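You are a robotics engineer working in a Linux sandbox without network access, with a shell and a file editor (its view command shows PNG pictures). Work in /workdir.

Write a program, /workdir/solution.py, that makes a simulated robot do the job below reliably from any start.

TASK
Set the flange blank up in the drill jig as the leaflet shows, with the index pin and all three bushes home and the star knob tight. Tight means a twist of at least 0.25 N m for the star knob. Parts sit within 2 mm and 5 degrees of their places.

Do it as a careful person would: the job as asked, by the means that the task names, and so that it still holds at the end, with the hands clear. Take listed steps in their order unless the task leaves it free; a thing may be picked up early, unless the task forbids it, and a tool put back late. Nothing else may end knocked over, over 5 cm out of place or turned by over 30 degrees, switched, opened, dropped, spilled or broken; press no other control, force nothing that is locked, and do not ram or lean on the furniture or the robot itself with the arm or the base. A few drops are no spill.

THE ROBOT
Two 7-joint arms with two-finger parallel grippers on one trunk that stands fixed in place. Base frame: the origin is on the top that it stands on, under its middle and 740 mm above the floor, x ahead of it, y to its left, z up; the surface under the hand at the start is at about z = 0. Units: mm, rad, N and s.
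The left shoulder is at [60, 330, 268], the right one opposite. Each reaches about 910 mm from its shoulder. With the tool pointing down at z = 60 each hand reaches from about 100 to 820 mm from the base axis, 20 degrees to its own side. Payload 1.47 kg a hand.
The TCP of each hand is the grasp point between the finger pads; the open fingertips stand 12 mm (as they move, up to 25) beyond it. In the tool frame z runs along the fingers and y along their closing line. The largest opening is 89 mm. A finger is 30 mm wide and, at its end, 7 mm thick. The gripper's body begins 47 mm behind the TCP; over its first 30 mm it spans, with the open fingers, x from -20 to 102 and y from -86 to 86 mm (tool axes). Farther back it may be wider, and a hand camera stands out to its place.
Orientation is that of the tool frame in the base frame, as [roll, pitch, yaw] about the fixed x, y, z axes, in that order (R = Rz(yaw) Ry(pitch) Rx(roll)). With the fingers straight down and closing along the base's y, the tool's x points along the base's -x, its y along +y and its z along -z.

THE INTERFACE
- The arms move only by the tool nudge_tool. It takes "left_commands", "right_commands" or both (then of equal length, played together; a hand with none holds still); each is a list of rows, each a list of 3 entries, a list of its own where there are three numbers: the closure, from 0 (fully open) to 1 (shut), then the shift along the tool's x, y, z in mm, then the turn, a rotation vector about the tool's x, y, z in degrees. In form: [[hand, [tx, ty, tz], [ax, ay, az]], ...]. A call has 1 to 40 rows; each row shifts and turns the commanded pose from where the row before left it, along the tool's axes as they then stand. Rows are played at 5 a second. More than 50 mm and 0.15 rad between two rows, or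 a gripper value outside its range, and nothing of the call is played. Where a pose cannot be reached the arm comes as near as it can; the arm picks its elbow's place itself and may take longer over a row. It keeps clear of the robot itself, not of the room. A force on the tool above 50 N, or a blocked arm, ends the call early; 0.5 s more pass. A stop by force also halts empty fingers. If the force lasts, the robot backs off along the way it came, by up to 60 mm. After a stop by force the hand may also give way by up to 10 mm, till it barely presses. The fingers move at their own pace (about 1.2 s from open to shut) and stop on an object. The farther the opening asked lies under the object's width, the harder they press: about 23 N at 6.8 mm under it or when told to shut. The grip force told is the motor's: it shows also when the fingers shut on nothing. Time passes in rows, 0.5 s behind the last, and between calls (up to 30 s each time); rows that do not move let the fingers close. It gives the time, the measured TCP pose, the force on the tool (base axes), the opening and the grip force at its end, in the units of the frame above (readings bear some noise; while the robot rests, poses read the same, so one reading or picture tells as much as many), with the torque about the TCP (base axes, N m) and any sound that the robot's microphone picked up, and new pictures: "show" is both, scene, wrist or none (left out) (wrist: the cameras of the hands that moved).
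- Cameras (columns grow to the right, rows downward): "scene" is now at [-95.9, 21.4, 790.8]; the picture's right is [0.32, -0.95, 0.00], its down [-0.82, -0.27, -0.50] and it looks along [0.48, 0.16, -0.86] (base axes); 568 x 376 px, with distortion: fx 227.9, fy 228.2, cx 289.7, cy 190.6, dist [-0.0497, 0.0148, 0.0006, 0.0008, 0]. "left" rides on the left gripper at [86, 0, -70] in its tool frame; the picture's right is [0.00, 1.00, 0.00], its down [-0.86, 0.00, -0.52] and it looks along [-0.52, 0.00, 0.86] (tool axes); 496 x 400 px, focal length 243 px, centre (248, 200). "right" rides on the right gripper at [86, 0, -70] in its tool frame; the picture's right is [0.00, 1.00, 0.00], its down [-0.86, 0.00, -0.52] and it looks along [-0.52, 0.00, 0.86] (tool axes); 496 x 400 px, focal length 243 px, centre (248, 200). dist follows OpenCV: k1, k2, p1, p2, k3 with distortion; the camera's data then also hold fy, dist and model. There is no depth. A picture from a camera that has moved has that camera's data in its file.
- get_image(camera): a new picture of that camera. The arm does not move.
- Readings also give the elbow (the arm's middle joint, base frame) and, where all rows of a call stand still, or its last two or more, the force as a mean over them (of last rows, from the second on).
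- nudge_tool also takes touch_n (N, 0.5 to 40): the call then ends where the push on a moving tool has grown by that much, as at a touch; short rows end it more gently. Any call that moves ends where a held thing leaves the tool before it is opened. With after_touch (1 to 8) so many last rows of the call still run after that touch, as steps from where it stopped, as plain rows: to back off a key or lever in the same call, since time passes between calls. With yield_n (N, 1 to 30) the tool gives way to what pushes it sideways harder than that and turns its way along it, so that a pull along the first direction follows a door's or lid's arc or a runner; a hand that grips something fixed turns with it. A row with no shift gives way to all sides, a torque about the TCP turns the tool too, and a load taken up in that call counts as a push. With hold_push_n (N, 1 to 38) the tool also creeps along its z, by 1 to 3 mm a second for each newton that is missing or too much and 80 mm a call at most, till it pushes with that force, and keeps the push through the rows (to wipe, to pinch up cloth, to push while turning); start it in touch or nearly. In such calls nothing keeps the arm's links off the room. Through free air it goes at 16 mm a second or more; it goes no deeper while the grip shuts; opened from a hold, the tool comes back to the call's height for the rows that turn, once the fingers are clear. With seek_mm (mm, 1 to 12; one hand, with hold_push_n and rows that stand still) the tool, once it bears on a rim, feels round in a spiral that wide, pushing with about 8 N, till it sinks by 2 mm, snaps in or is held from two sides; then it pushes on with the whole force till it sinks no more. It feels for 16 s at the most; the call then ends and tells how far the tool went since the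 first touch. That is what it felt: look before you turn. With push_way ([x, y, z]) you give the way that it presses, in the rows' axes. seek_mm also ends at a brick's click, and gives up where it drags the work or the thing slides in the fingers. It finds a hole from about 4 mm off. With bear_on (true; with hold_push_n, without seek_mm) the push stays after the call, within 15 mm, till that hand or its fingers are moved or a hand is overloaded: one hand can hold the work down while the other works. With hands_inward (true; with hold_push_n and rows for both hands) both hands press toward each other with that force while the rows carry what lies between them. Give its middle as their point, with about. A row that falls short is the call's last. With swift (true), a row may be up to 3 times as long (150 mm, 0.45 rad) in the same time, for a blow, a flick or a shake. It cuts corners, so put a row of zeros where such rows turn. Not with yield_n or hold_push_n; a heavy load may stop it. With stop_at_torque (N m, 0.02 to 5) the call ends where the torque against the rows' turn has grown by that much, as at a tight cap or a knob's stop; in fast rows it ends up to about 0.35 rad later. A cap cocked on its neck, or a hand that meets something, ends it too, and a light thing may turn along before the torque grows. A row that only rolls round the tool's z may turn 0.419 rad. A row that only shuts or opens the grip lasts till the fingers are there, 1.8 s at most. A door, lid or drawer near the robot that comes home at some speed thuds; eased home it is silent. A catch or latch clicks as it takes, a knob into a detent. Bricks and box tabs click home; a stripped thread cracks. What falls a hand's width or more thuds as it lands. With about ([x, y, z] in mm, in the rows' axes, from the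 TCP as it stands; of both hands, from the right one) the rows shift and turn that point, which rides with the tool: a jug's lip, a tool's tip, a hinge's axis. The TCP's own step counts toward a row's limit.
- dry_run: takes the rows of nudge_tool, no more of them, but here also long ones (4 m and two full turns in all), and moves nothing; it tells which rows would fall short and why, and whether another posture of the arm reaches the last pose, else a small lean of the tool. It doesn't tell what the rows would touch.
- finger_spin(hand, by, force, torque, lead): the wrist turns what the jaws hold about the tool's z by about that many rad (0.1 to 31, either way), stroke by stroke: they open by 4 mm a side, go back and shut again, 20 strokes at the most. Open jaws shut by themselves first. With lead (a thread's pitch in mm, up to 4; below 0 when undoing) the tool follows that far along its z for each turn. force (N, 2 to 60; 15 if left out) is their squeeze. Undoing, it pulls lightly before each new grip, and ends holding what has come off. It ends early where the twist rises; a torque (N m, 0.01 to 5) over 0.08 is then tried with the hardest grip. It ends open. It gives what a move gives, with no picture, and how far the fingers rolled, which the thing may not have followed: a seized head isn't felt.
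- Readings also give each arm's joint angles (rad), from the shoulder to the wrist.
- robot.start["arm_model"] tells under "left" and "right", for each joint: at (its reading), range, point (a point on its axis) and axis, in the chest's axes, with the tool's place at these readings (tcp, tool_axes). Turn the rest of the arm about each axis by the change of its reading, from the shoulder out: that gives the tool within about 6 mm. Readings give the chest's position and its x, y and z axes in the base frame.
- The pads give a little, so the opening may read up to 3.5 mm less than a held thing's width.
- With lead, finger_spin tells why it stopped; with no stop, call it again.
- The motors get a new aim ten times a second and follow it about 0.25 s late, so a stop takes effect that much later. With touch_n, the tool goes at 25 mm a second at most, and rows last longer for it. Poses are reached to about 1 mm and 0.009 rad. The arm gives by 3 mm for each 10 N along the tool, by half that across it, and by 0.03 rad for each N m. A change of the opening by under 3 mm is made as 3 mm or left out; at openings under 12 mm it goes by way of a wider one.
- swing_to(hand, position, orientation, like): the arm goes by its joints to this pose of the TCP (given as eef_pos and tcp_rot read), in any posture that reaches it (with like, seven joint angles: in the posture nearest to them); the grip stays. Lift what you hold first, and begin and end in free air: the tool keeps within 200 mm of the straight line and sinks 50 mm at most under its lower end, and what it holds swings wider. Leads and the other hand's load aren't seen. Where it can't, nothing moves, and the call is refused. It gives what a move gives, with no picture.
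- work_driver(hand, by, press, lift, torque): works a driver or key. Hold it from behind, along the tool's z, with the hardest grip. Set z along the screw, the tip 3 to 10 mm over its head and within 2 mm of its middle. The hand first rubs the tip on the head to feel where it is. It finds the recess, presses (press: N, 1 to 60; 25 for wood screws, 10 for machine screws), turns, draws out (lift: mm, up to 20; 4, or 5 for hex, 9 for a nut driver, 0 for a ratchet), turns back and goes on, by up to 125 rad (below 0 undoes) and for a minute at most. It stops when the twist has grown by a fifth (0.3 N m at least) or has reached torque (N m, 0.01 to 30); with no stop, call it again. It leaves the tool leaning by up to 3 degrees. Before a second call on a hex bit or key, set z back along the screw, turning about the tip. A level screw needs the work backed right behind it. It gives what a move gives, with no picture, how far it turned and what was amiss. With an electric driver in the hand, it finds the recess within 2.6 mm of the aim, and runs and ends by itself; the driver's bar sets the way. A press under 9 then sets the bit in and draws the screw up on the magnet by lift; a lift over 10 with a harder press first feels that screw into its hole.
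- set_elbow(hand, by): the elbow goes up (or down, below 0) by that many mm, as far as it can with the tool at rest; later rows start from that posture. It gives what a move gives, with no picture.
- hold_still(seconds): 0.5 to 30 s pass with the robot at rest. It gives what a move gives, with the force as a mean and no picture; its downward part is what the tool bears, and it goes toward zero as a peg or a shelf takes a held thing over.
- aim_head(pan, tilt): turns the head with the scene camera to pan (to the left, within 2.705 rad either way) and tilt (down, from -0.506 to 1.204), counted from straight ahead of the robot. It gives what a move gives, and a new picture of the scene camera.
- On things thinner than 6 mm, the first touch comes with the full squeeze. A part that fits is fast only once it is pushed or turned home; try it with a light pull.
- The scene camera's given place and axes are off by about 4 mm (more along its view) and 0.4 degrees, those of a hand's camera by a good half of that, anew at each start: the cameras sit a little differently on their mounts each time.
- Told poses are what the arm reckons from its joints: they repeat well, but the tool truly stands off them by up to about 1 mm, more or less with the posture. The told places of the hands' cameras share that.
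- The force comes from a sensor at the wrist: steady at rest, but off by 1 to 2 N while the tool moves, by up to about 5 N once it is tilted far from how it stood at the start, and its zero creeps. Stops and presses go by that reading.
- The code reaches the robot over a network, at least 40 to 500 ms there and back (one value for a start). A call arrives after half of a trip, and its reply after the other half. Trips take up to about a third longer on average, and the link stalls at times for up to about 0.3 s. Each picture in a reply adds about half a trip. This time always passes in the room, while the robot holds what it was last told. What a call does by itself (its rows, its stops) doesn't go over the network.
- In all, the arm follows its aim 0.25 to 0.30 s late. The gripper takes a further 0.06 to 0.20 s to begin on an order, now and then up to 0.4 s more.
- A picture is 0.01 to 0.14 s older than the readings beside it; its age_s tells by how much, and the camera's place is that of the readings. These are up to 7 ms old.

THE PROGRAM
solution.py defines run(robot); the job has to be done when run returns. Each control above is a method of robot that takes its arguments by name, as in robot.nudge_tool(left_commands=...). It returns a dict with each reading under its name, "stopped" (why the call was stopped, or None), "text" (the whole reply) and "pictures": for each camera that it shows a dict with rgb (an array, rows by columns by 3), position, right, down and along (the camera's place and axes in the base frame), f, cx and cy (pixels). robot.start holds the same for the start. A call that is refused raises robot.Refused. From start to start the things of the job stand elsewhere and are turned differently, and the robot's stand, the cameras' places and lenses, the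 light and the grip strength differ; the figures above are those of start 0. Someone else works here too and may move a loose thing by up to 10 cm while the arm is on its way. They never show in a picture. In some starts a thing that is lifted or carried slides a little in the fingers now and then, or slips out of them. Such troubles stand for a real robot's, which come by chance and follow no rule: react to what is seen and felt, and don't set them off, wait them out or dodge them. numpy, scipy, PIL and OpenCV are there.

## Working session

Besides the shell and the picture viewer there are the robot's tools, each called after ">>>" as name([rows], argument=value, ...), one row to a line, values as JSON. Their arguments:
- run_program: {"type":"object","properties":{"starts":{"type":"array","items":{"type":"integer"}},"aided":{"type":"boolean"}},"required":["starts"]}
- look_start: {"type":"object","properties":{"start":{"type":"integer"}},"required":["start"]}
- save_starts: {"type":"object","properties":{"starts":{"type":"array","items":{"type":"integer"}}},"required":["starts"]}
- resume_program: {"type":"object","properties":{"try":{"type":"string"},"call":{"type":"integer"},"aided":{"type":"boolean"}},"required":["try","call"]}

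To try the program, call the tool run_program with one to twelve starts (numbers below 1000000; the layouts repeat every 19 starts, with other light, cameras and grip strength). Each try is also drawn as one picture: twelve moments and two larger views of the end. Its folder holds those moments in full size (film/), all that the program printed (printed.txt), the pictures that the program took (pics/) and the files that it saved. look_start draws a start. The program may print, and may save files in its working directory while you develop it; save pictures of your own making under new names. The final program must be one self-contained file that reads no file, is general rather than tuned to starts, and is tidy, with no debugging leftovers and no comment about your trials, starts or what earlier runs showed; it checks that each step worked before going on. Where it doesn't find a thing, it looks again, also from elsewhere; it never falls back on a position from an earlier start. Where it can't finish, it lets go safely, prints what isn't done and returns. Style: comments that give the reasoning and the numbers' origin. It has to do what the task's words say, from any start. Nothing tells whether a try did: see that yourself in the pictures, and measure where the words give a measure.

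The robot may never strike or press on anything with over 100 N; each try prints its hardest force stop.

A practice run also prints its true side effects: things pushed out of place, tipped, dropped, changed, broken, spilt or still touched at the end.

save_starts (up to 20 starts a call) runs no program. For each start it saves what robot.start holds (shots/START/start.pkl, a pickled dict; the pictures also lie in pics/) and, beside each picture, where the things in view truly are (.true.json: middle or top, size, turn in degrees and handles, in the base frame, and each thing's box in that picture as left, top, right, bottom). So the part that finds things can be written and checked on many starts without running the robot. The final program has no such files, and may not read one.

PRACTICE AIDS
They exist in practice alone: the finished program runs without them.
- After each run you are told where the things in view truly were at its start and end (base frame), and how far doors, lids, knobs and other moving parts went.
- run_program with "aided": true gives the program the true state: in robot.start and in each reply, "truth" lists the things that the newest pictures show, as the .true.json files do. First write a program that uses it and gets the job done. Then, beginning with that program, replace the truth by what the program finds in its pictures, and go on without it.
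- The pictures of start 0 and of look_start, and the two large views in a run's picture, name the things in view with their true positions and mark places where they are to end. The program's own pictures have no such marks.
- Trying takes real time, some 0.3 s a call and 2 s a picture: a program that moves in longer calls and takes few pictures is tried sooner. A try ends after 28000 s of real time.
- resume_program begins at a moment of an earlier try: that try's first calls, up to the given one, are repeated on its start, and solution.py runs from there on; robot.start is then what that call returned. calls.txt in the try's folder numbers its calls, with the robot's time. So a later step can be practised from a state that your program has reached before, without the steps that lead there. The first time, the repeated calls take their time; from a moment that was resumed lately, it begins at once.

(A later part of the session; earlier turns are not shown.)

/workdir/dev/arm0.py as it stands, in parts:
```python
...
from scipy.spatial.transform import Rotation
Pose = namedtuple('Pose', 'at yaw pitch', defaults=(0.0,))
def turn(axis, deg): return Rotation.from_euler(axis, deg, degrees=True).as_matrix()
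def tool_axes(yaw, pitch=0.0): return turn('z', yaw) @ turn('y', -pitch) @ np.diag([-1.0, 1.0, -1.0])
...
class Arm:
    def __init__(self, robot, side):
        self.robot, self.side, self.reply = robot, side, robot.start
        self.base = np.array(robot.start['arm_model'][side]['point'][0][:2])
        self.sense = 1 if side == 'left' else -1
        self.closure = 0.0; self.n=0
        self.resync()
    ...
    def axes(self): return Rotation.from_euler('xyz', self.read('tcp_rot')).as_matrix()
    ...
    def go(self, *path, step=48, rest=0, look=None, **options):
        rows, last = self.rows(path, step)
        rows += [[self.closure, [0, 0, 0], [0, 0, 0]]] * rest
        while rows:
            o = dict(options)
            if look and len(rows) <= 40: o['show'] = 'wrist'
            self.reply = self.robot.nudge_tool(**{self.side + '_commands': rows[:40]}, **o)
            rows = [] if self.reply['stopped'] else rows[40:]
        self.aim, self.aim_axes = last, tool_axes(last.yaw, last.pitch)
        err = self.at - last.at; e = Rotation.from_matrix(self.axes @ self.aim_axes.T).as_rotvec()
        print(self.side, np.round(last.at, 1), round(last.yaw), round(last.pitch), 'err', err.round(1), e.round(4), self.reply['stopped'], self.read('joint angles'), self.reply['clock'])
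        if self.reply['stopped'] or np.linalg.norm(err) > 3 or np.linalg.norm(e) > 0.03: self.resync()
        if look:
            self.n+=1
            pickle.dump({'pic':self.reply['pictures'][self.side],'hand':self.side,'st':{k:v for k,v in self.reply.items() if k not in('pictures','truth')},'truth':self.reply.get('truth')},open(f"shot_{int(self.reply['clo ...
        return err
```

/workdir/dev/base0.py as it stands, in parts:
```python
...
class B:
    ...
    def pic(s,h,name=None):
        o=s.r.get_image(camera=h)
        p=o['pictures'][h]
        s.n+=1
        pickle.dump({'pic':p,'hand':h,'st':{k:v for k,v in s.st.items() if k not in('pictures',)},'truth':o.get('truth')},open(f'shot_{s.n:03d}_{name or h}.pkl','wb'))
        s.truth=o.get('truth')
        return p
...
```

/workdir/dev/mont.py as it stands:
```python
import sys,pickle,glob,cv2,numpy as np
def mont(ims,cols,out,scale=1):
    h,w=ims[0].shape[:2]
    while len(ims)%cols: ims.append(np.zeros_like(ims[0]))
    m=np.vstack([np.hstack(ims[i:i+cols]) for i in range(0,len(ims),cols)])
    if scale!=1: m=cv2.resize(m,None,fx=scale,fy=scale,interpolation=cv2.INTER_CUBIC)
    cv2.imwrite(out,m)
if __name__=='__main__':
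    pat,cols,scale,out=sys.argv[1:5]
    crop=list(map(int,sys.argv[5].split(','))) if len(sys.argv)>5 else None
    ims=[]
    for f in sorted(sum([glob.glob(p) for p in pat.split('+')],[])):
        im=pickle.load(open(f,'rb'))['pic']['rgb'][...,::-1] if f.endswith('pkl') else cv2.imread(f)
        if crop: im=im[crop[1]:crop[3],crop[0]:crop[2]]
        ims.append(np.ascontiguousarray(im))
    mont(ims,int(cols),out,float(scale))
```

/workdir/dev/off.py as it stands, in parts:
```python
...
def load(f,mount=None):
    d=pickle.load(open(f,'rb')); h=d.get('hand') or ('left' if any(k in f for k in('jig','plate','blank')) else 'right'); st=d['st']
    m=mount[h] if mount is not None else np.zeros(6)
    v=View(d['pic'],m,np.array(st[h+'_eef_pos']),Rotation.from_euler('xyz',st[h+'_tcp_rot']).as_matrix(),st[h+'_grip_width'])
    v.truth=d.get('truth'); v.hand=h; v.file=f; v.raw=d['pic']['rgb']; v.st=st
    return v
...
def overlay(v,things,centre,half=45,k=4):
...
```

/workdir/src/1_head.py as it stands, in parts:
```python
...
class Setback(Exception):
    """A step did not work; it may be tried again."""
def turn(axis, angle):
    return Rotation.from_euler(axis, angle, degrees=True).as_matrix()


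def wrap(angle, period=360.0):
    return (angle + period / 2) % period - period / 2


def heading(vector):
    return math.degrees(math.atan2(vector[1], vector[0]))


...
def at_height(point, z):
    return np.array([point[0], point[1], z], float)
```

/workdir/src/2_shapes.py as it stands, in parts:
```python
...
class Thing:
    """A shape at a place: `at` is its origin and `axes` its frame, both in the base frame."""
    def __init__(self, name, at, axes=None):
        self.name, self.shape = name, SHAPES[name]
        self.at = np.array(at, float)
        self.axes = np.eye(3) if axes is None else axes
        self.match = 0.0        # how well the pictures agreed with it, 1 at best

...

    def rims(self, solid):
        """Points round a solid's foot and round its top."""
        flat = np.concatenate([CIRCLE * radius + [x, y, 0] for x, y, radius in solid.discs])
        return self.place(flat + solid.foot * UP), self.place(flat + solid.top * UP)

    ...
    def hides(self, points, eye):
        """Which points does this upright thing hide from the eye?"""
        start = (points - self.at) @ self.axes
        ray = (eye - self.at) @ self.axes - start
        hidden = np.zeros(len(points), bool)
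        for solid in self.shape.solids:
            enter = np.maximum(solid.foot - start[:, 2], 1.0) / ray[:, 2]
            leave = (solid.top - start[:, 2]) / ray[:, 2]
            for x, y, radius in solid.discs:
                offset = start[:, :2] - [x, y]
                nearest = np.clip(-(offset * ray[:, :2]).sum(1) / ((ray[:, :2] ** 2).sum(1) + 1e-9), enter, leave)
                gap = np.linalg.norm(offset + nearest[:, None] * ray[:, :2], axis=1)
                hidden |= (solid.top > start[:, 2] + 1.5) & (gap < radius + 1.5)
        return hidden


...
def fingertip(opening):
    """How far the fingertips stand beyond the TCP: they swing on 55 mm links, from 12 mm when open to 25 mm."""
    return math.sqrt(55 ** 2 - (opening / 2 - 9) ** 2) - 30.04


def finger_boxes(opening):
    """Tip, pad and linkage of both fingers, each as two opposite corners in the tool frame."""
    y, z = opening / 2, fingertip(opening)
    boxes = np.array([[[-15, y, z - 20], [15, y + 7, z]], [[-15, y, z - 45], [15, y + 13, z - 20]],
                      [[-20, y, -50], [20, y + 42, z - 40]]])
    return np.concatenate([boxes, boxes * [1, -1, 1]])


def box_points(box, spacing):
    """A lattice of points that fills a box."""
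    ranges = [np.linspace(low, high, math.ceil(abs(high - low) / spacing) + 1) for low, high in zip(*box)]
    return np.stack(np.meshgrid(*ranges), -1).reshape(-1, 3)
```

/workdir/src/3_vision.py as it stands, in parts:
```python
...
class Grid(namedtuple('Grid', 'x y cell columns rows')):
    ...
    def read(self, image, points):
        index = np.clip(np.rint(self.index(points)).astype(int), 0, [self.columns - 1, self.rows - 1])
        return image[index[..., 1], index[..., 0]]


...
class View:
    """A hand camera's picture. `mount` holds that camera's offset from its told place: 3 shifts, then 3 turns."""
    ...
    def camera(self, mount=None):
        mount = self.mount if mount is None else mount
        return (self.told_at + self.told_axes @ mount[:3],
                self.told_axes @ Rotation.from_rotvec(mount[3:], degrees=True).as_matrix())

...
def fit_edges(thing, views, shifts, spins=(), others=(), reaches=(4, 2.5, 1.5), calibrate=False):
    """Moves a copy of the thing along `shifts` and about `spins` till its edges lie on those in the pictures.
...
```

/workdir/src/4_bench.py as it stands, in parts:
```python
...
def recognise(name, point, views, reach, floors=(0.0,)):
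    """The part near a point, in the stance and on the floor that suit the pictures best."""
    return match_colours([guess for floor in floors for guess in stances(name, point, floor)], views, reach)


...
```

View /workdir/pics/a.png

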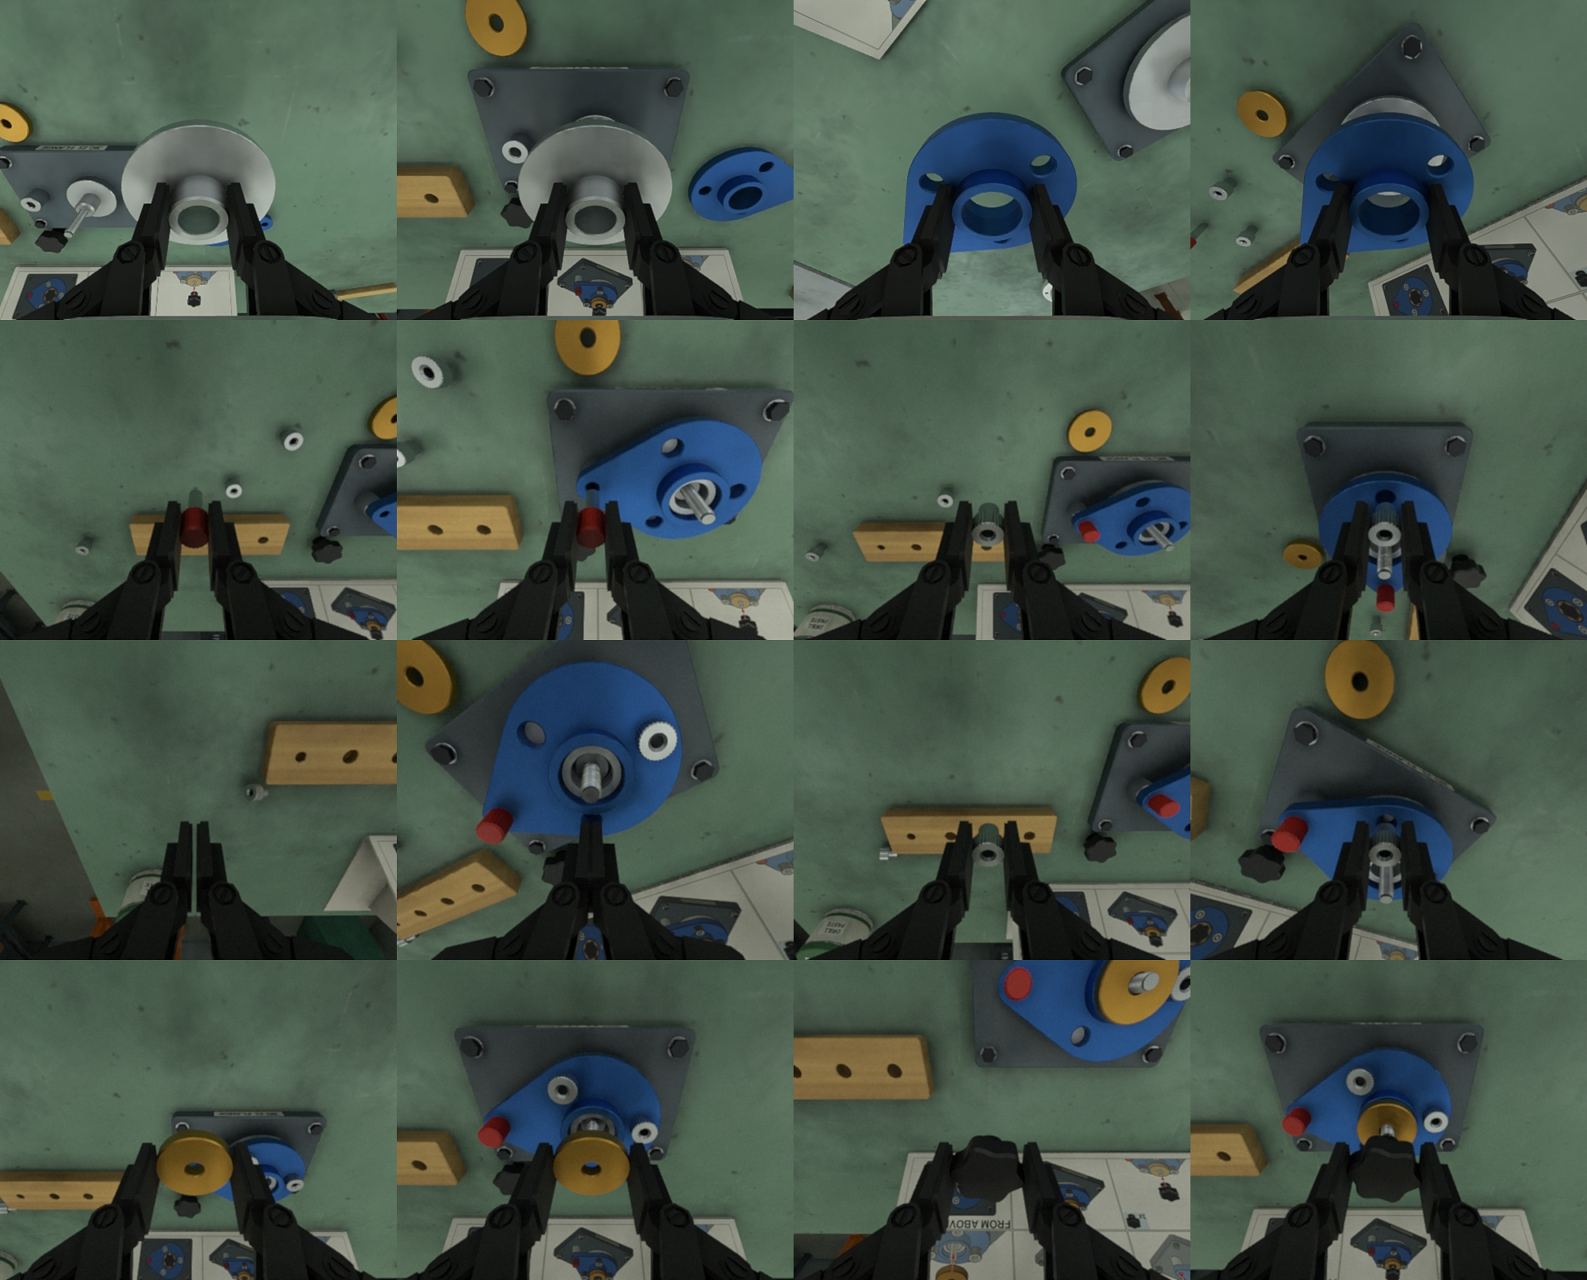

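```bash
cd /workdir && cat > dev/t_cal.py <<'EOF'
exec(open('/workdir/dev/off.py').read())
np.set_printoptions(suppress=True,precision=2)
for pat,h in (('jig','left'),('jigR','right')):
    M={'left':np.zeros(6),'right':np.zeros(6)}
    vs=[]
    for f in sorted(glob.glob(f'runs/007_start13/shot_*_{pat}.pkl')):
        d=pickle.load(open(f,'rb')); st=d['st']
        v=View(d['pic'],M[h],np.array(st[h+'_eef_pos']),Rotation.from_euler('xyz',st[h+'_tcp_rot']).as_matrix(),st[h+'_grip_width']); v.raw=d['pic']['rgb']; vs.append(v)
        print(v.tool_at,round(heading(v.tool_axes[:,1])-90),end='; ')
    print([t for t in d['truth'] if 'jig' in t['name']][:1] if d.get('truth') else '')
    p=vs[0].tool_at
    t0=time.time(); j=recognise('jig',at_height(p,0),vs[:2],60); print('coarse',j.at,j.yaw,j.match,time.time()-t0)
    for sub in (vs,vs[:3],vs[:4],vs[1:5],vs[-4:]):
        M[h][:]=0; t0=time.time()
        j2=fit_edges(j,sub,np.eye(3)[:2],[UP],reaches=(8,5,3,2,1.5),calibrate=True)
        print(len(sub),j2.at,'%.2f m%.2f'%(j2.yaw,j2.match),M[h],'%.1fs'%(time.time()-t0))
    M[h][:]=0; j2=fit_edges(j,vs,np.eye(3)[:2],[UP],reaches=(8,5,3,2,1.5),calibrate=True)
    for v in vs:
        e=fit_edges(j2,[v],np.eye(3)[:2],[UP]); print('  single',e.at-j2.at,'%.2f m%.2f'%(e.yaw-j2.yaw,e.match))
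mont([overlay(v,[(j2,'edges')],j2.at+20*UP,125,2) for v in vs],3,'pics/a.png')
EOF
python3 dev/t_cal.py
```

```text
[380.9  49.7 119.7] 0; [425.7  49.6 111.2] 0; [383.7  55.7 119.4] -50; [352.6  49.6 111.2] 0; [384.6  43.3 119.2] 60; [391.8  43.  119.4] -240; [395.5  49.9 120.1] -180; [351.4  49.4 111.2] -180; [406.1  18.9 111.5] -240; [{'name': 'jig plate', 'centre': [457.0, 280.0, 13.0], 'size': [141.0, 108.0, 26.0], 'yaw': 117.0, 'tilt': 0, 'foot_top_z': [0.0, 26.0]}]
coarse [389.67  49.7    0.  ] -90.00000000000001 0.5131414683578563 0.43366265296936035
9 [390.66  50.65   0.  ] -90.41 m0.77 [ 1.91  1.57  0.16 -0.04 -0.31  0.29] 0.3s
3 [390.57  50.78   0.  ] -90.08 m0.82 [ 0.54  1.43 -0.25 -0.04  0.12  0.01] 0.1s
4 [390.48  50.8    0.  ] -90.12 m0.85 [ 0.88  0.96 -0.06 -0.15  0.01  0.04] 0.1s
4 [390.67  50.44   0.  ] -90.15 m0.80 [ 1.05  1.24 -0.   -0.13 -0.1   0.11] 0.1s
4 [390.52  50.58   0.  ] -90.49 m0.74 [ 2.26  1.98  0.42  0.06 -0.35  0.29] 0.1s
  single [-0.13  0.09  0.  ] 0.04 m0.88
  single [0.19 0.08 0.  ] -0.04 m0.81
  single [-0.13 -0.01  0.  ] 0.12 m0.80
  single [0.17 0.03 0.  ] 0.07 m0.91
  single [-0.3  -0.39  0.  ] 0.17 m0.71
  single [-0.13  0.08  0.  ] -0.01 m0.65
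  single [0.24 0.19 0.  ] -0.14 m0.91
  single [-0.23 -0.15  0.  ] -0.15 m0.78
  single [ 0.35 -0.21  0.  ] 0.09 m0.81
[381.1  50.4 117.7] 0; [425.4  49.9 108.6] 0; [383.7  43.9 120.1] 50; [384.   55.9 119.7] -60; [391.9  56.5 120. ] -120; [395.4  49.8 119.4] -180; [{'name': 'jig plate', 'centre': [457.0, 280.0, 13.0], 'size': [141.0, 108.0, 26.0], 'yaw': 117.0, 'tilt': 0, 'foot_top_z': [0.0, 26.0]}]
coarse [389.87  50.4    0.  ] -90.00000000000001 0.4956893557003808 0.548760175704956
6 [389.96  49.48   0.  ] -90.00 m0.82 [ 0.91  0.98  1.05  0.09 -0.26 -0.25] 0.3s
3 [390.15  49.25   0.  ] -89.89 m0.80 [ 0.44  0.8   0.82  0.03 -0.2  -0.39] 0.2s
4 [389.88  49.49   0.  ] -89.96 m0.81 [ 0.57  1.08  0.62  0.15 -0.15 -0.24] 0.2s
4 [390.    49.49   0.  ] -90.08 m0.77 [ 0.71  1.24  0.74  0.19 -0.18 -0.14] 0.2s
4 [389.89  49.44   0.  ] -90.04 m0.80 [ 0.79  0.79  1.32  0.03 -0.22 -0.16] 0.2s
  single [-0.29  0.11  0.  ] 0.04 m0.90
  single [0.36 0.   0.  ] -0.08 m0.85
  single [-0.09 -0.04  0.  ] 0.02 m0.78
  single [-0.23 -0.16  0.  ] 0.15 m0.78
  single [0.02 0.07 0.  ] -0.10 m0.74
  single [ 0.1  -0.04  0.  ] 0.01 m0.99
```

```bash
cd /workdir && cat > dev/t_hand.py <<'EOF'
exec(open('/workdir/dev/off.py').read())
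np.set_printoptions(suppress=True,precision=2)
N={n.split()[-1]:n for n in SHAPES}; H={'blank':12,'plate':13.5,'pin':28,'bush':12.5,'washer':1.5,'knob':12}
ims=[]
for f in sorted(glob.glob('runs/008_start12/shot_*held.pkl')+glob.glob('runs/008_start12/shot_*hover.pkl')):
    k=f.split('_')[-2]; v=load(f); w=v.st[v.hand+'_grip_width']
    if w<5: continue
    X,Y,Z=v.tool_axes.T
    at=v.tool_at+Z*(fingertip(w)+H[k]); ax=v.tool_axes@np.diag([-1,1,-1])
    if k=='plate': 
        ax=max((ax@turn('z',a) for a in range(0,360,4)),key=lambda A:fit_edges(Thing(N[k],at,A),[v],[X,Y],[Z],reaches=(8,3)).match)
    if k=='knob': ax=max((ax@turn('z',a) for a in range(0,60,10)),key=lambda A:fit_edges(Thing(N[k],at,A),[v],[X,Y],[Z],reaches=(8,3)).match)
    t=Thing(N[k],at,ax); out=[]
    sp=[Z] if k in('plate','knob') else []
    for sh,s in (([X,Y],sp),([X,Y,Z],sp),([X,Y,Z],sp+[Y])):
        e=fit_edges(t,[v],sh,s,reaches=(8,5,2.5,1.5))
        out.append('%s tilt %.1f m%.2f'%((e.at-at)@v.tool_axes,math.degrees(math.asin(e.axes[:,2]@X)),e.match))
    print(f[-20:-4],' | '.join(out))
    ims.append(overlay(v,[(e,'edges')],e.middle,*((100,1) if k in('plate','blank') else (50,2))))
mont(ims,7,'pics/a.png',1.1)
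EOF
python3 dev/t_hand.py
```

```text
t_003_blank_held [-0.18  1.51 -0.  ] tilt -0.0 m0.74 | [-0.08  1.49 -0.3 ] tilt -0.0 m0.77 | [-0.37  1.47  0.01] tilt 0.6 m0.76
_004_blank_hover [-0.26  1.16  0.  ] tilt 0.0 m0.70 | [-0.11  1.1  -0.41] tilt 0.0 m0.76 | [-0.39  1.13 -0.09] tilt 0.5 m0.74
t_009_plate_held [-2.42 -0.86 -0.  ] tilt -0.0 m0.48 | [-2.04 -0.71 -0.66] tilt 0.0 m0.57 | [-1.95 -0.7  -0.82] tilt -0.9 m0.67
_010_plate_hover [ 0.72  0.53 -0.  ] tilt -0.0 m0.64 | [ 0.78  0.53 -0.09] tilt 0.0 m0.64 | [ 0.66  0.51 -0.27] tilt -0.4 m0.61
hot_015_pin_held [0. 0. 0.] tilt 0.0 m0.00 | [0. 0. 0.] tilt 0.0 m0.00 | [0. 0. 0.] tilt 0.0 m0.00
ot_016_pin_hover [-2.51 -2.76  0.  ] tilt -0.0 m0.33 | [-1.66 -2.77 -0.69] tilt -0.0 m0.33 | [-1.8  -2.7  -1.24] tilt 1.4 m0.33
ot_021_bush_held [-5.17 -0.6  -0.  ] tilt -0.0 m0.22 | [  5.34  -0.6  -11.02] tilt -0.0 m0.29 | [-6.1  -1.19 -2.71] tilt 6.1 m0.38
t_022_bush_hover [-5.42 -0.98  0.  ] tilt 0.0 m0.47 | [-2.25 -1.2  -2.82] tilt 0.0 m0.47 | [-7.41 -1.24  0.91] tilt 3.1 m0.49
ot_027_bush_held [-0.57  2.46 -0.  ] tilt -0.0 m0.16 | [ 27.11   2.86 -27.53] tilt -0.0 m0.19 | [  5.22   5.05 -12.48] tilt 16.1 m0.00
ot_033_bush_held [-7.23 -1.58  0.  ] tilt -0.0 m0.44 | [-1.23 -2.46 -5.35] tilt -0.0 m0.50 | [-19.54  -2.24   6.66] tilt 13.3 m0.51
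t_034_bush_hover [-6.21 -1.86  0.  ] tilt -0.0 m0.49 | [-1.61 -1.46 -3.49] tilt -0.0 m0.16 | [-8.33 -1.05  1.53] tilt 3.3 m0.16
_039_washer_held [-4.29 -2.44  0.  ] tilt -0.0 m0.55 | [ 0.77 -2.41 -3.7 ] tilt -0.0 m0.67 | [-0.34 -2.4  -2.68] tilt 1.0 m0.74
040_washer_hover [-3.9  -2.25 -0.  ] tilt -0.0 m0.51 | [ 0.34 -2.29 -3.16] tilt -0.0 m0.74 | [ 0.86 -2.12 -2.9 ] tilt 2.8 m0.72
ot_045_knob_held [-1.67 -2.18  0.  ] tilt 0.0 m0.79 | [-4.06 -2.12  1.75] tilt 0.0 m0.84 | [-0.36 -2.05 -1.27] tilt 3.7 m0.77
t_046_knob_hover [-1.54 -2.83 -0.  ] tilt 0.0 m0.75 | [ 0.28 -2.83 -1.31] tilt -0.0 m0.76 | [ 2.22 -2.8  -2.79] tilt 0.7 m0.91
```

View /workdir/pics/a.png

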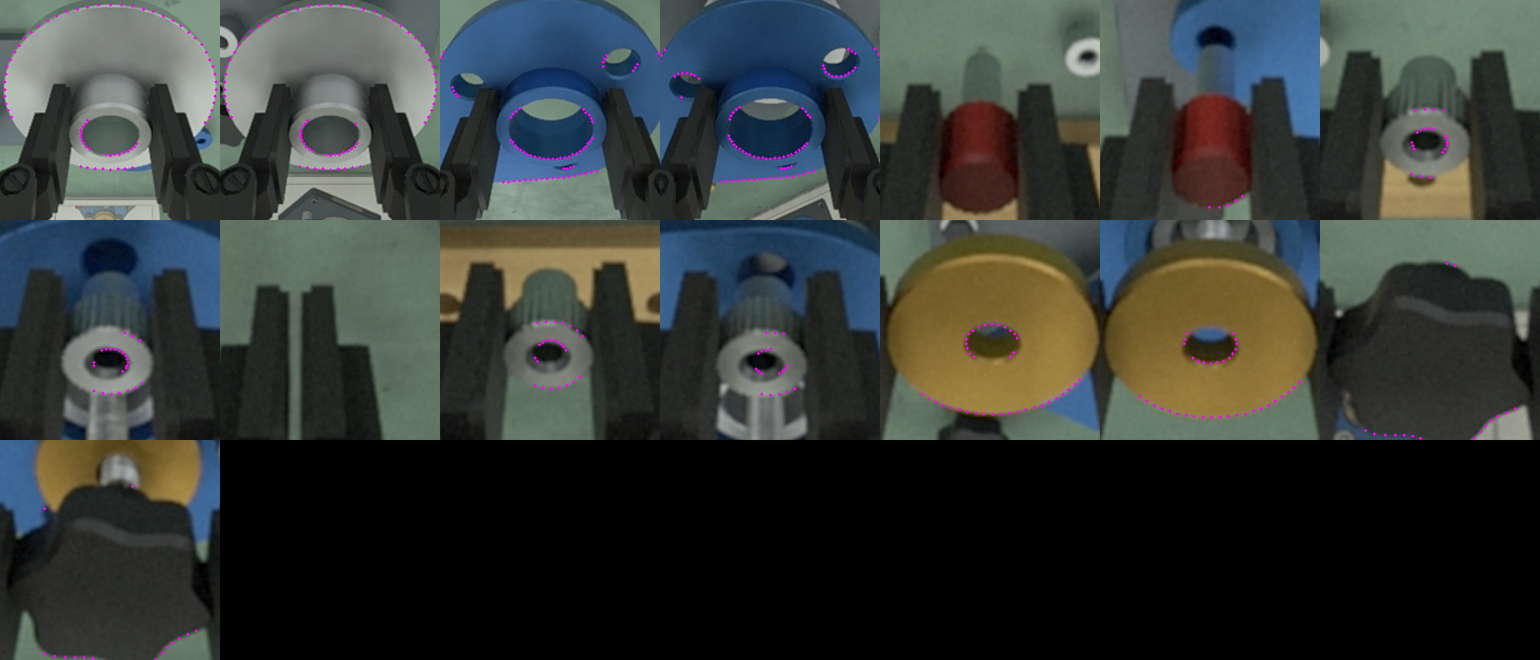

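```bash
cd /workdir && df -h . | tail -1 && python3 - <<'EOF'
import re
p='src/2_shapes.py'; s=open(p).read()
s=s.replace("""                hidden |= (solid.top > start[:, 2] + 1.5) & (gap < radius + 1.5)
""","""                on_wall = (start[:, 2] > solid.foot - 0.5) & (np.linalg.norm(offset, axis=1) < radius + 2)
                hidden |= (solid.top > start[:, 2] + 1.5) & (gap < radius + 1.5) & ~on_wall
""")
s=s.replace("""    def rims(self, solid):""","""    def carried(self, at, axes):
        \"\"\"From the frame of a tool to the base frame.\"\"\"
        return Thing(self.name, at + axes @ self.at, axes @ self.axes)

    def relative(self, at, axes):
        \"\"\"From the base frame to the frame of a tool.\"\"\"
        return Thing(self.name, (self.at - at) @ axes, axes.T @ self.axes)

    def rims(self, solid):""")
open(p,'w').write(s)
EOF
cat > src/5_arm.py <<'EOF'
# ---------------------------------------------------------------------------------------------------------------------
# Moving

class Pose(namedtuple('Pose', 'at yaw pitch', defaults=[0.0])):
    """A pose of the TCP. At yaw 0 and pitch 0 the fingers point down and the hand's camera is on the robot's side.

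    A negative pitch leans the hand over towards yaw, so that the camera comes on top.
    """

    @property
    def axes(self):
        return Rotation.from_euler('yz', [180 - self.pitch, self.yaw], degrees=True).as_matrix()

    def shifted(self, shift):
        return self._replace(at=self.at + shift)

    def raised(self, z):
        return self._replace(at=at_height(self.at, max(z, self.at[2])))


def pose_with(point, in_tool, yaw, pitch=0.0):
    """The pose that brings a point of the tool's frame to a point of the base frame."""
    pose = Pose(np.array(point, float), yaw, pitch)
    return pose.shifted(-pose.axes @ in_tool)


@functools.cache
def hand_points(opening):
    """Points that fill the fingers, the gripper's body, the camera and the wrist, in the tool frame."""
    body = [[[-20, -60, -77], [20, 60, -47]], [[20, -45, -110], [104, 45, -47]], [[-50, -55, -260], [55, 55, -77]]]
    return np.concatenate([box_points(box, 8) for box in finger_boxes(opening)] + [box_points(box, 22) for box in body])


class Obstacles:
    """Distances to all that a map of heights holds, the bench itself excepted."""
    TOPS = np.array([11, 17, 24, 31, 46, 62, 76, 110, 145, 180, 215, 250, 280], np.float32)

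    def __init__(self, heights):
        self.gaps = AREA.cell * np.stack([cv2.distanceTransform((heights <= below).astype(np.uint8), cv2.DIST_L2, 3)
                                          for below in (0, *self.TOPS[:-1])], -1)

    def clearance(self, pose, points):
        points = (points @ pose.axes.T + pose.at).astype(np.float32)
        return float(np.hypot(AREA.read(self.gaps, points), np.maximum(points[:, 2:] - self.TOPS, 0)).min())


class Arm:
    """One arm with its gripper and camera."""

    def __init__(self, robot, side):
        self.robot, self.side, self.reply = robot, side, robot.start
        self.sense = 1 if side == 'left' else -1
        self.foot = np.array(robot.start['arm_model'][side]['point'][0], float)
        self.mount = np.zeros(6)
        self.closure = 0.0
        self.held = None        # the part in the fingers, in the tool frame
        self.take_stock()

    def do(self, control, **options):
        self.reply = getattr(self.robot, control)(**options)
        return self.reply['stopped']

    @property
    def at(self):
        return np.array(self.reply[self.side + '_eef_pos'], float)

    @property
    def axes(self):
        return Rotation.from_euler('xyz', self.reply[self.side + '_tcp_rot']).as_matrix()

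    @property
    def opening(self):
        return self.reply[self.side + '_grip_width']

    def take_stock(self):
        """Rows are relative, so counting on from the measured pose makes up for the error that is left."""
        self.aim_axes = self.axes
        self.aim = Pose(self.at, heading(self.axes[:, 1]) - 90, math.degrees(math.atan2(*-self.axes[2, [0, 2]])))

    def twist(self, pose):
        """The yaw as the last joint feels it: it can turn from 0 to 360, counted from straight out of the arm's foot."""
        return self.sense * (pose.yaw - heading(pose.at - self.foot)) % 360

    def facing(self, point, twist, pitch=0.0):
        return Pose(np.array(point, float), heading(np.subtract(point, self.foot)) + self.sense * twist, pitch)

    def between(self, start, end, share):
        return self.facing(start.at + share * (end.at - start.at),
                           self.twist(start) + share * (self.twist(end) - self.twist(start)),
                           start.pitch + share * (end.pitch - start.pitch))

    def steps(self, path, step):
        """The poses along a path, each within a row's limits of the last: 50 mm and 8.6 degrees, or 24 of pure roll."""
        poses = []
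        for start, end in zip([self.aim, *path], path):
            length = np.linalg.norm(end.at - start.at)
            probes = [self.between(start, end, share) for share in np.linspace(0, 1, 11)]
            angle = 10 * max(math.hypot(wrap(b.yaw - a.yaw), b.pitch - a.pitch) for a, b in zip(probes, probes[1:]))
            rolls = length == 0 and start.pitch == end.pitch == 0 and bool(poses)
            count = math.ceil(max(length / step, angle / (22.5 if rolls else 7.5)))
            poses += [self.between(start, end, (i + 1) / count) for i in range(count)]
        return poses

    def rows(self, poses):
        frames = [(self.aim.at, self.aim_axes)] + [(pose.at, pose.axes) for pose in poses]
        return [[self.closure, ((next_at - at) @ axes).tolist(),
                 Rotation.from_matrix(axes.T @ next_axes).as_rotvec(degrees=True).tolist()]
                for (at, axes), (next_at, next_axes) in zip(frames, frames[1:])]

    def reaches(self, path):
        poses = self.steps(path, 48)
        thinned = poses[::-math.ceil(len(poses) / 30)][::-1]        # a dry run takes 40 rows, which may be long
        return 'would fall short' not in self.robot.dry_run(**{self.side + '_commands': self.rows(thinned)})['text']

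    def play(self, rows, **options):
        for first in range(0, len(rows), 40):
            stopped = self.do('nudge_tool', **{self.side + '_commands': rows[first:first + 40]}, **options)
            if stopped:
                return stopped
        return None

    def still(self, count):
        return [[self.closure, [0, 0, 0], [0, 0, 0]]] * count

    def go(self, *path, step=48.0, settle=False):
        """Follows a path through free air."""
        stopped = self.play(self.rows(self.steps(path, step)) + self.still(2 * settle))
        self.aim, self.aim_axes = path[-1], path[-1].axes
        astray = np.linalg.norm(self.at - self.aim.at) > 12 or np.abs(self.axes - self.aim_axes).max() > 0.08
        if stopped or astray or settle:
            self.take_stock()
        self.check_hold()
        if stopped or astray:
            raise Setback(f'the {self.side} hand did not arrive: {stopped or "out of reach"}')

    def feel(self, pose, force):
        """Goes slowly to a pose. Tells whether it touched something on the way."""
        stopped = self.play(self.rows(self.steps([pose], 4.0)), touch_n=force)
        self.take_stock()
        self.check_hold()
        return bool(stopped)

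    def push(self, force, seconds, path=(), **options):
        """Pushes straight down with a steady force, along a path if one is given."""
        self.play(self.rows(self.steps(path, 48)) + self.still(round(5 * seconds)),
                  hold_push_n=force, push_way=(-UP @ self.aim_axes).tolist(), **options)
        self.take_stock()
        self.check_hold()

    def grip(self, opening):
        self.closure = max(1 - opening / 89, 0.0)
        self.play(self.still(1))

    def check_hold(self):
        if self.held and self.opening < 8:      # the thinnest thing to be held is the pin's 10 mm shank
            raise Slipped(f'the {self.held.name} slipped out of the fingers')

    def look(self):
        self.do('get_image', camera=self.side)
        self.take_stock()
        return View(self.reply['pictures'][self.side], self.mount, self.at, self.axes, self.opening)


EOF
python3 - <<'EOF'
import numpy as np, pickle
from scipy.spatial.transform import Rotation
def turn(axis, angle): return Rotation.from_euler(axis, angle, degrees=True).as_matrix()
print(np.abs(turn('z',33)@turn('y',20)@np.diag([-1,1,-1])-Rotation.from_euler('yz',[180+20,33],degrees=True).as_matrix()).max())
d=pickle.load(open('/workdir/shots/1/start.pkl','rb')); print(d.keys()); print(d['arm_model']['left'])
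EOF
grep -h -i "short\|in reach" runs/*/printed.txt | sort | uniq -c | sort -rn | head -8 | cut -c1-400
```

```text
/dev/vda        252G  1.8G   80G   3% /
1.1102230246251565e-16
dict_keys(['stopped', 'text', 'clock', 'left_eef_pos', 'left_tcp_rot', 'left_force', 'left_ft_torque', 'left_grip_width', 'left_grasp_force', 'left_joint angles', 'left_elbow', 'right_eef_pos', 'right_tcp_rot', 'right_force', 'right_ft_torque', 'right_grip_width', 'right_grasp_force', 'right_joint angles', 'right_elbow', 'chest position', 'chest axes', 'head pan, tilt', 'pictures', 'arm_model'])
{'at': [1.24337, -0.38746, -0.85294, 2.05739, -0.29409, 1.35699, -2.64854], 'range': [[-3.05433, 3.05433], [-2.02458, 2.05949], [-3.05433, 3.05433], [-0.05236, 3.15905], [-3.05433, 3.05433], [-1.65806, 3.10669], [-3.05433, 3.05433]], 'point': [[60.0, 330.0, 0.0], [60.0, 330.0, 0.0], [24.4, 434.8, 271.3], [72.1, 417.3, 284.4], [391.4, 271.1, 283.7], [391.4, 271.1, 283.7], [458.2, 235.1, 186.7]], 'axis': [[0.0, 0.0, -1.0], [0.9469, 0.3216, 0.0], [0.1215, -0.3577, -0.9259], [0.3985, 0.8719, -0.2846], [-0.8604, 0.4629, 0.2133], [0.4735, 0.8808, -0.0015], [0.0017, 0.0008, 1.0]], 'slides': [False, False, False, False, False, False, False], 'tcp': [458.0, 234.9, 36.9], 'tool_axes': [[-1.0, 0.0003, 0.0017], [0.0003, 1.0, -0.0008], [-0.0017, -0.0008, -1.0]]}
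      2 {'stopped': None, 'text': 'every row is in reach', 'every row is in reach': '', 'truth': [{'name': 'flange blank', 'centre': [208.0, 255.0, 15.0], 'size': [100.0, 100.0, 30.0], 'yaw': 5.0, 'tilt': 0, 'foot_top_z': [0.0, 30.0]}, {'name': 'jig plate', 'centre': [363.0, 263.0, 13.0], 'size': [141.0, 108.0, 26.0], 'yaw': -92.0, 'tilt': 0, 'foot_top_z': [0.0, 26.0]}, {'name': 'drill bush', 'cen
      1 {'stopped': None, 'text': 'right hand would fall short: row 1 (row 1: joint 2, 7 at its end (1 is at the shoulder); short by 2.0 mm and 0.611 rad; another posture of the arm reaches the last pose)', 'right hand would fall short': 'row 1 (row 1: joint 2, 7 at its end (1 is at the shoulder); short by 2.0 mm and 0.611 rad; another posture of the arm reaches the last pose)', 'truth': [{'name':
      1 {'stopped': None, 'text': "right hand would fall short: row 2, 3, 4 (row 2: the arm would meet the robot's body; short by 80.0 mm and 0.0 rad; no clear posture reaches the last pose from here)", 'right hand would fall short': "row 2, 3, 4 (row 2: the arm would meet the robot's body; short by 80.0 mm and 0.0 rad; no clear posture reaches the last pose from here)", 'truth': [{'name': 'flange
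      1   short by 3.024973778708187
      1   short by 2.1516554121111966
      1   short by 2.081360134997844
      1   short by 11.249091660529913
      1   short by 10.449091660529916
```

```bash
cd /workdir && python3 dev/mont.py 'runs/011_start2[123]/shot*knob.pkl+runs/011_start3*/shot*knob.pkl+runs/010_start0/shot*.pkl' 4 0.75 pics/a.png; ls runs/011_start2[123]/shot*knob.pkl runs/011_start3*/shot*knob.pkl runs/010_start0/shot*.pkl
```

```text
runs/010_start0/shot_001_odd.pkl
runs/010_start0/shot_002_odd.pkl
runs/010_start0/shot_003_odd.pkl
runs/010_start0/shot_004_odd.pkl
runs/010_start0/shot_005_odd.pkl
runs/010_start0/shot_006_odd.pkl
runs/010_start0/shot_007_find.pkl
runs/010_start0/shot_008_find.pkl
runs/010_start0/shot_009_pin.pkl
runs/010_start0/shot_010_pin.pkl
runs/010_start0/shot_011_pin.pkl
runs/010_start0/shot_012_pin.pkl
runs/010_start0/shot_013_pin.pkl
runs/010_start0/shot_014_pin.pkl
runs/010_start0/shot_015_find.pkl
runs/010_start0/shot_016_find.pkl
runs/010_start0/shot_017_knob.pkl
runs/010_start0/shot_018_knob.pkl
runs/010_start0/shot_019_knob.pkl
runs/010_start0/shot_020_knob.pkl
runs/010_start0/shot_021_knob.pkl
runs/010_start0/shot_022_knob.pkl
runs/011_start21/shot_00220_knob.pkl
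runs/011_start22/shot_00324_knob.pkl
runs/011_start23/shot_00394_knob.pkl
runs/011_start30/shot_00401_knob.pkl
runs/011_start36/shot_00298_knob.pkl
```

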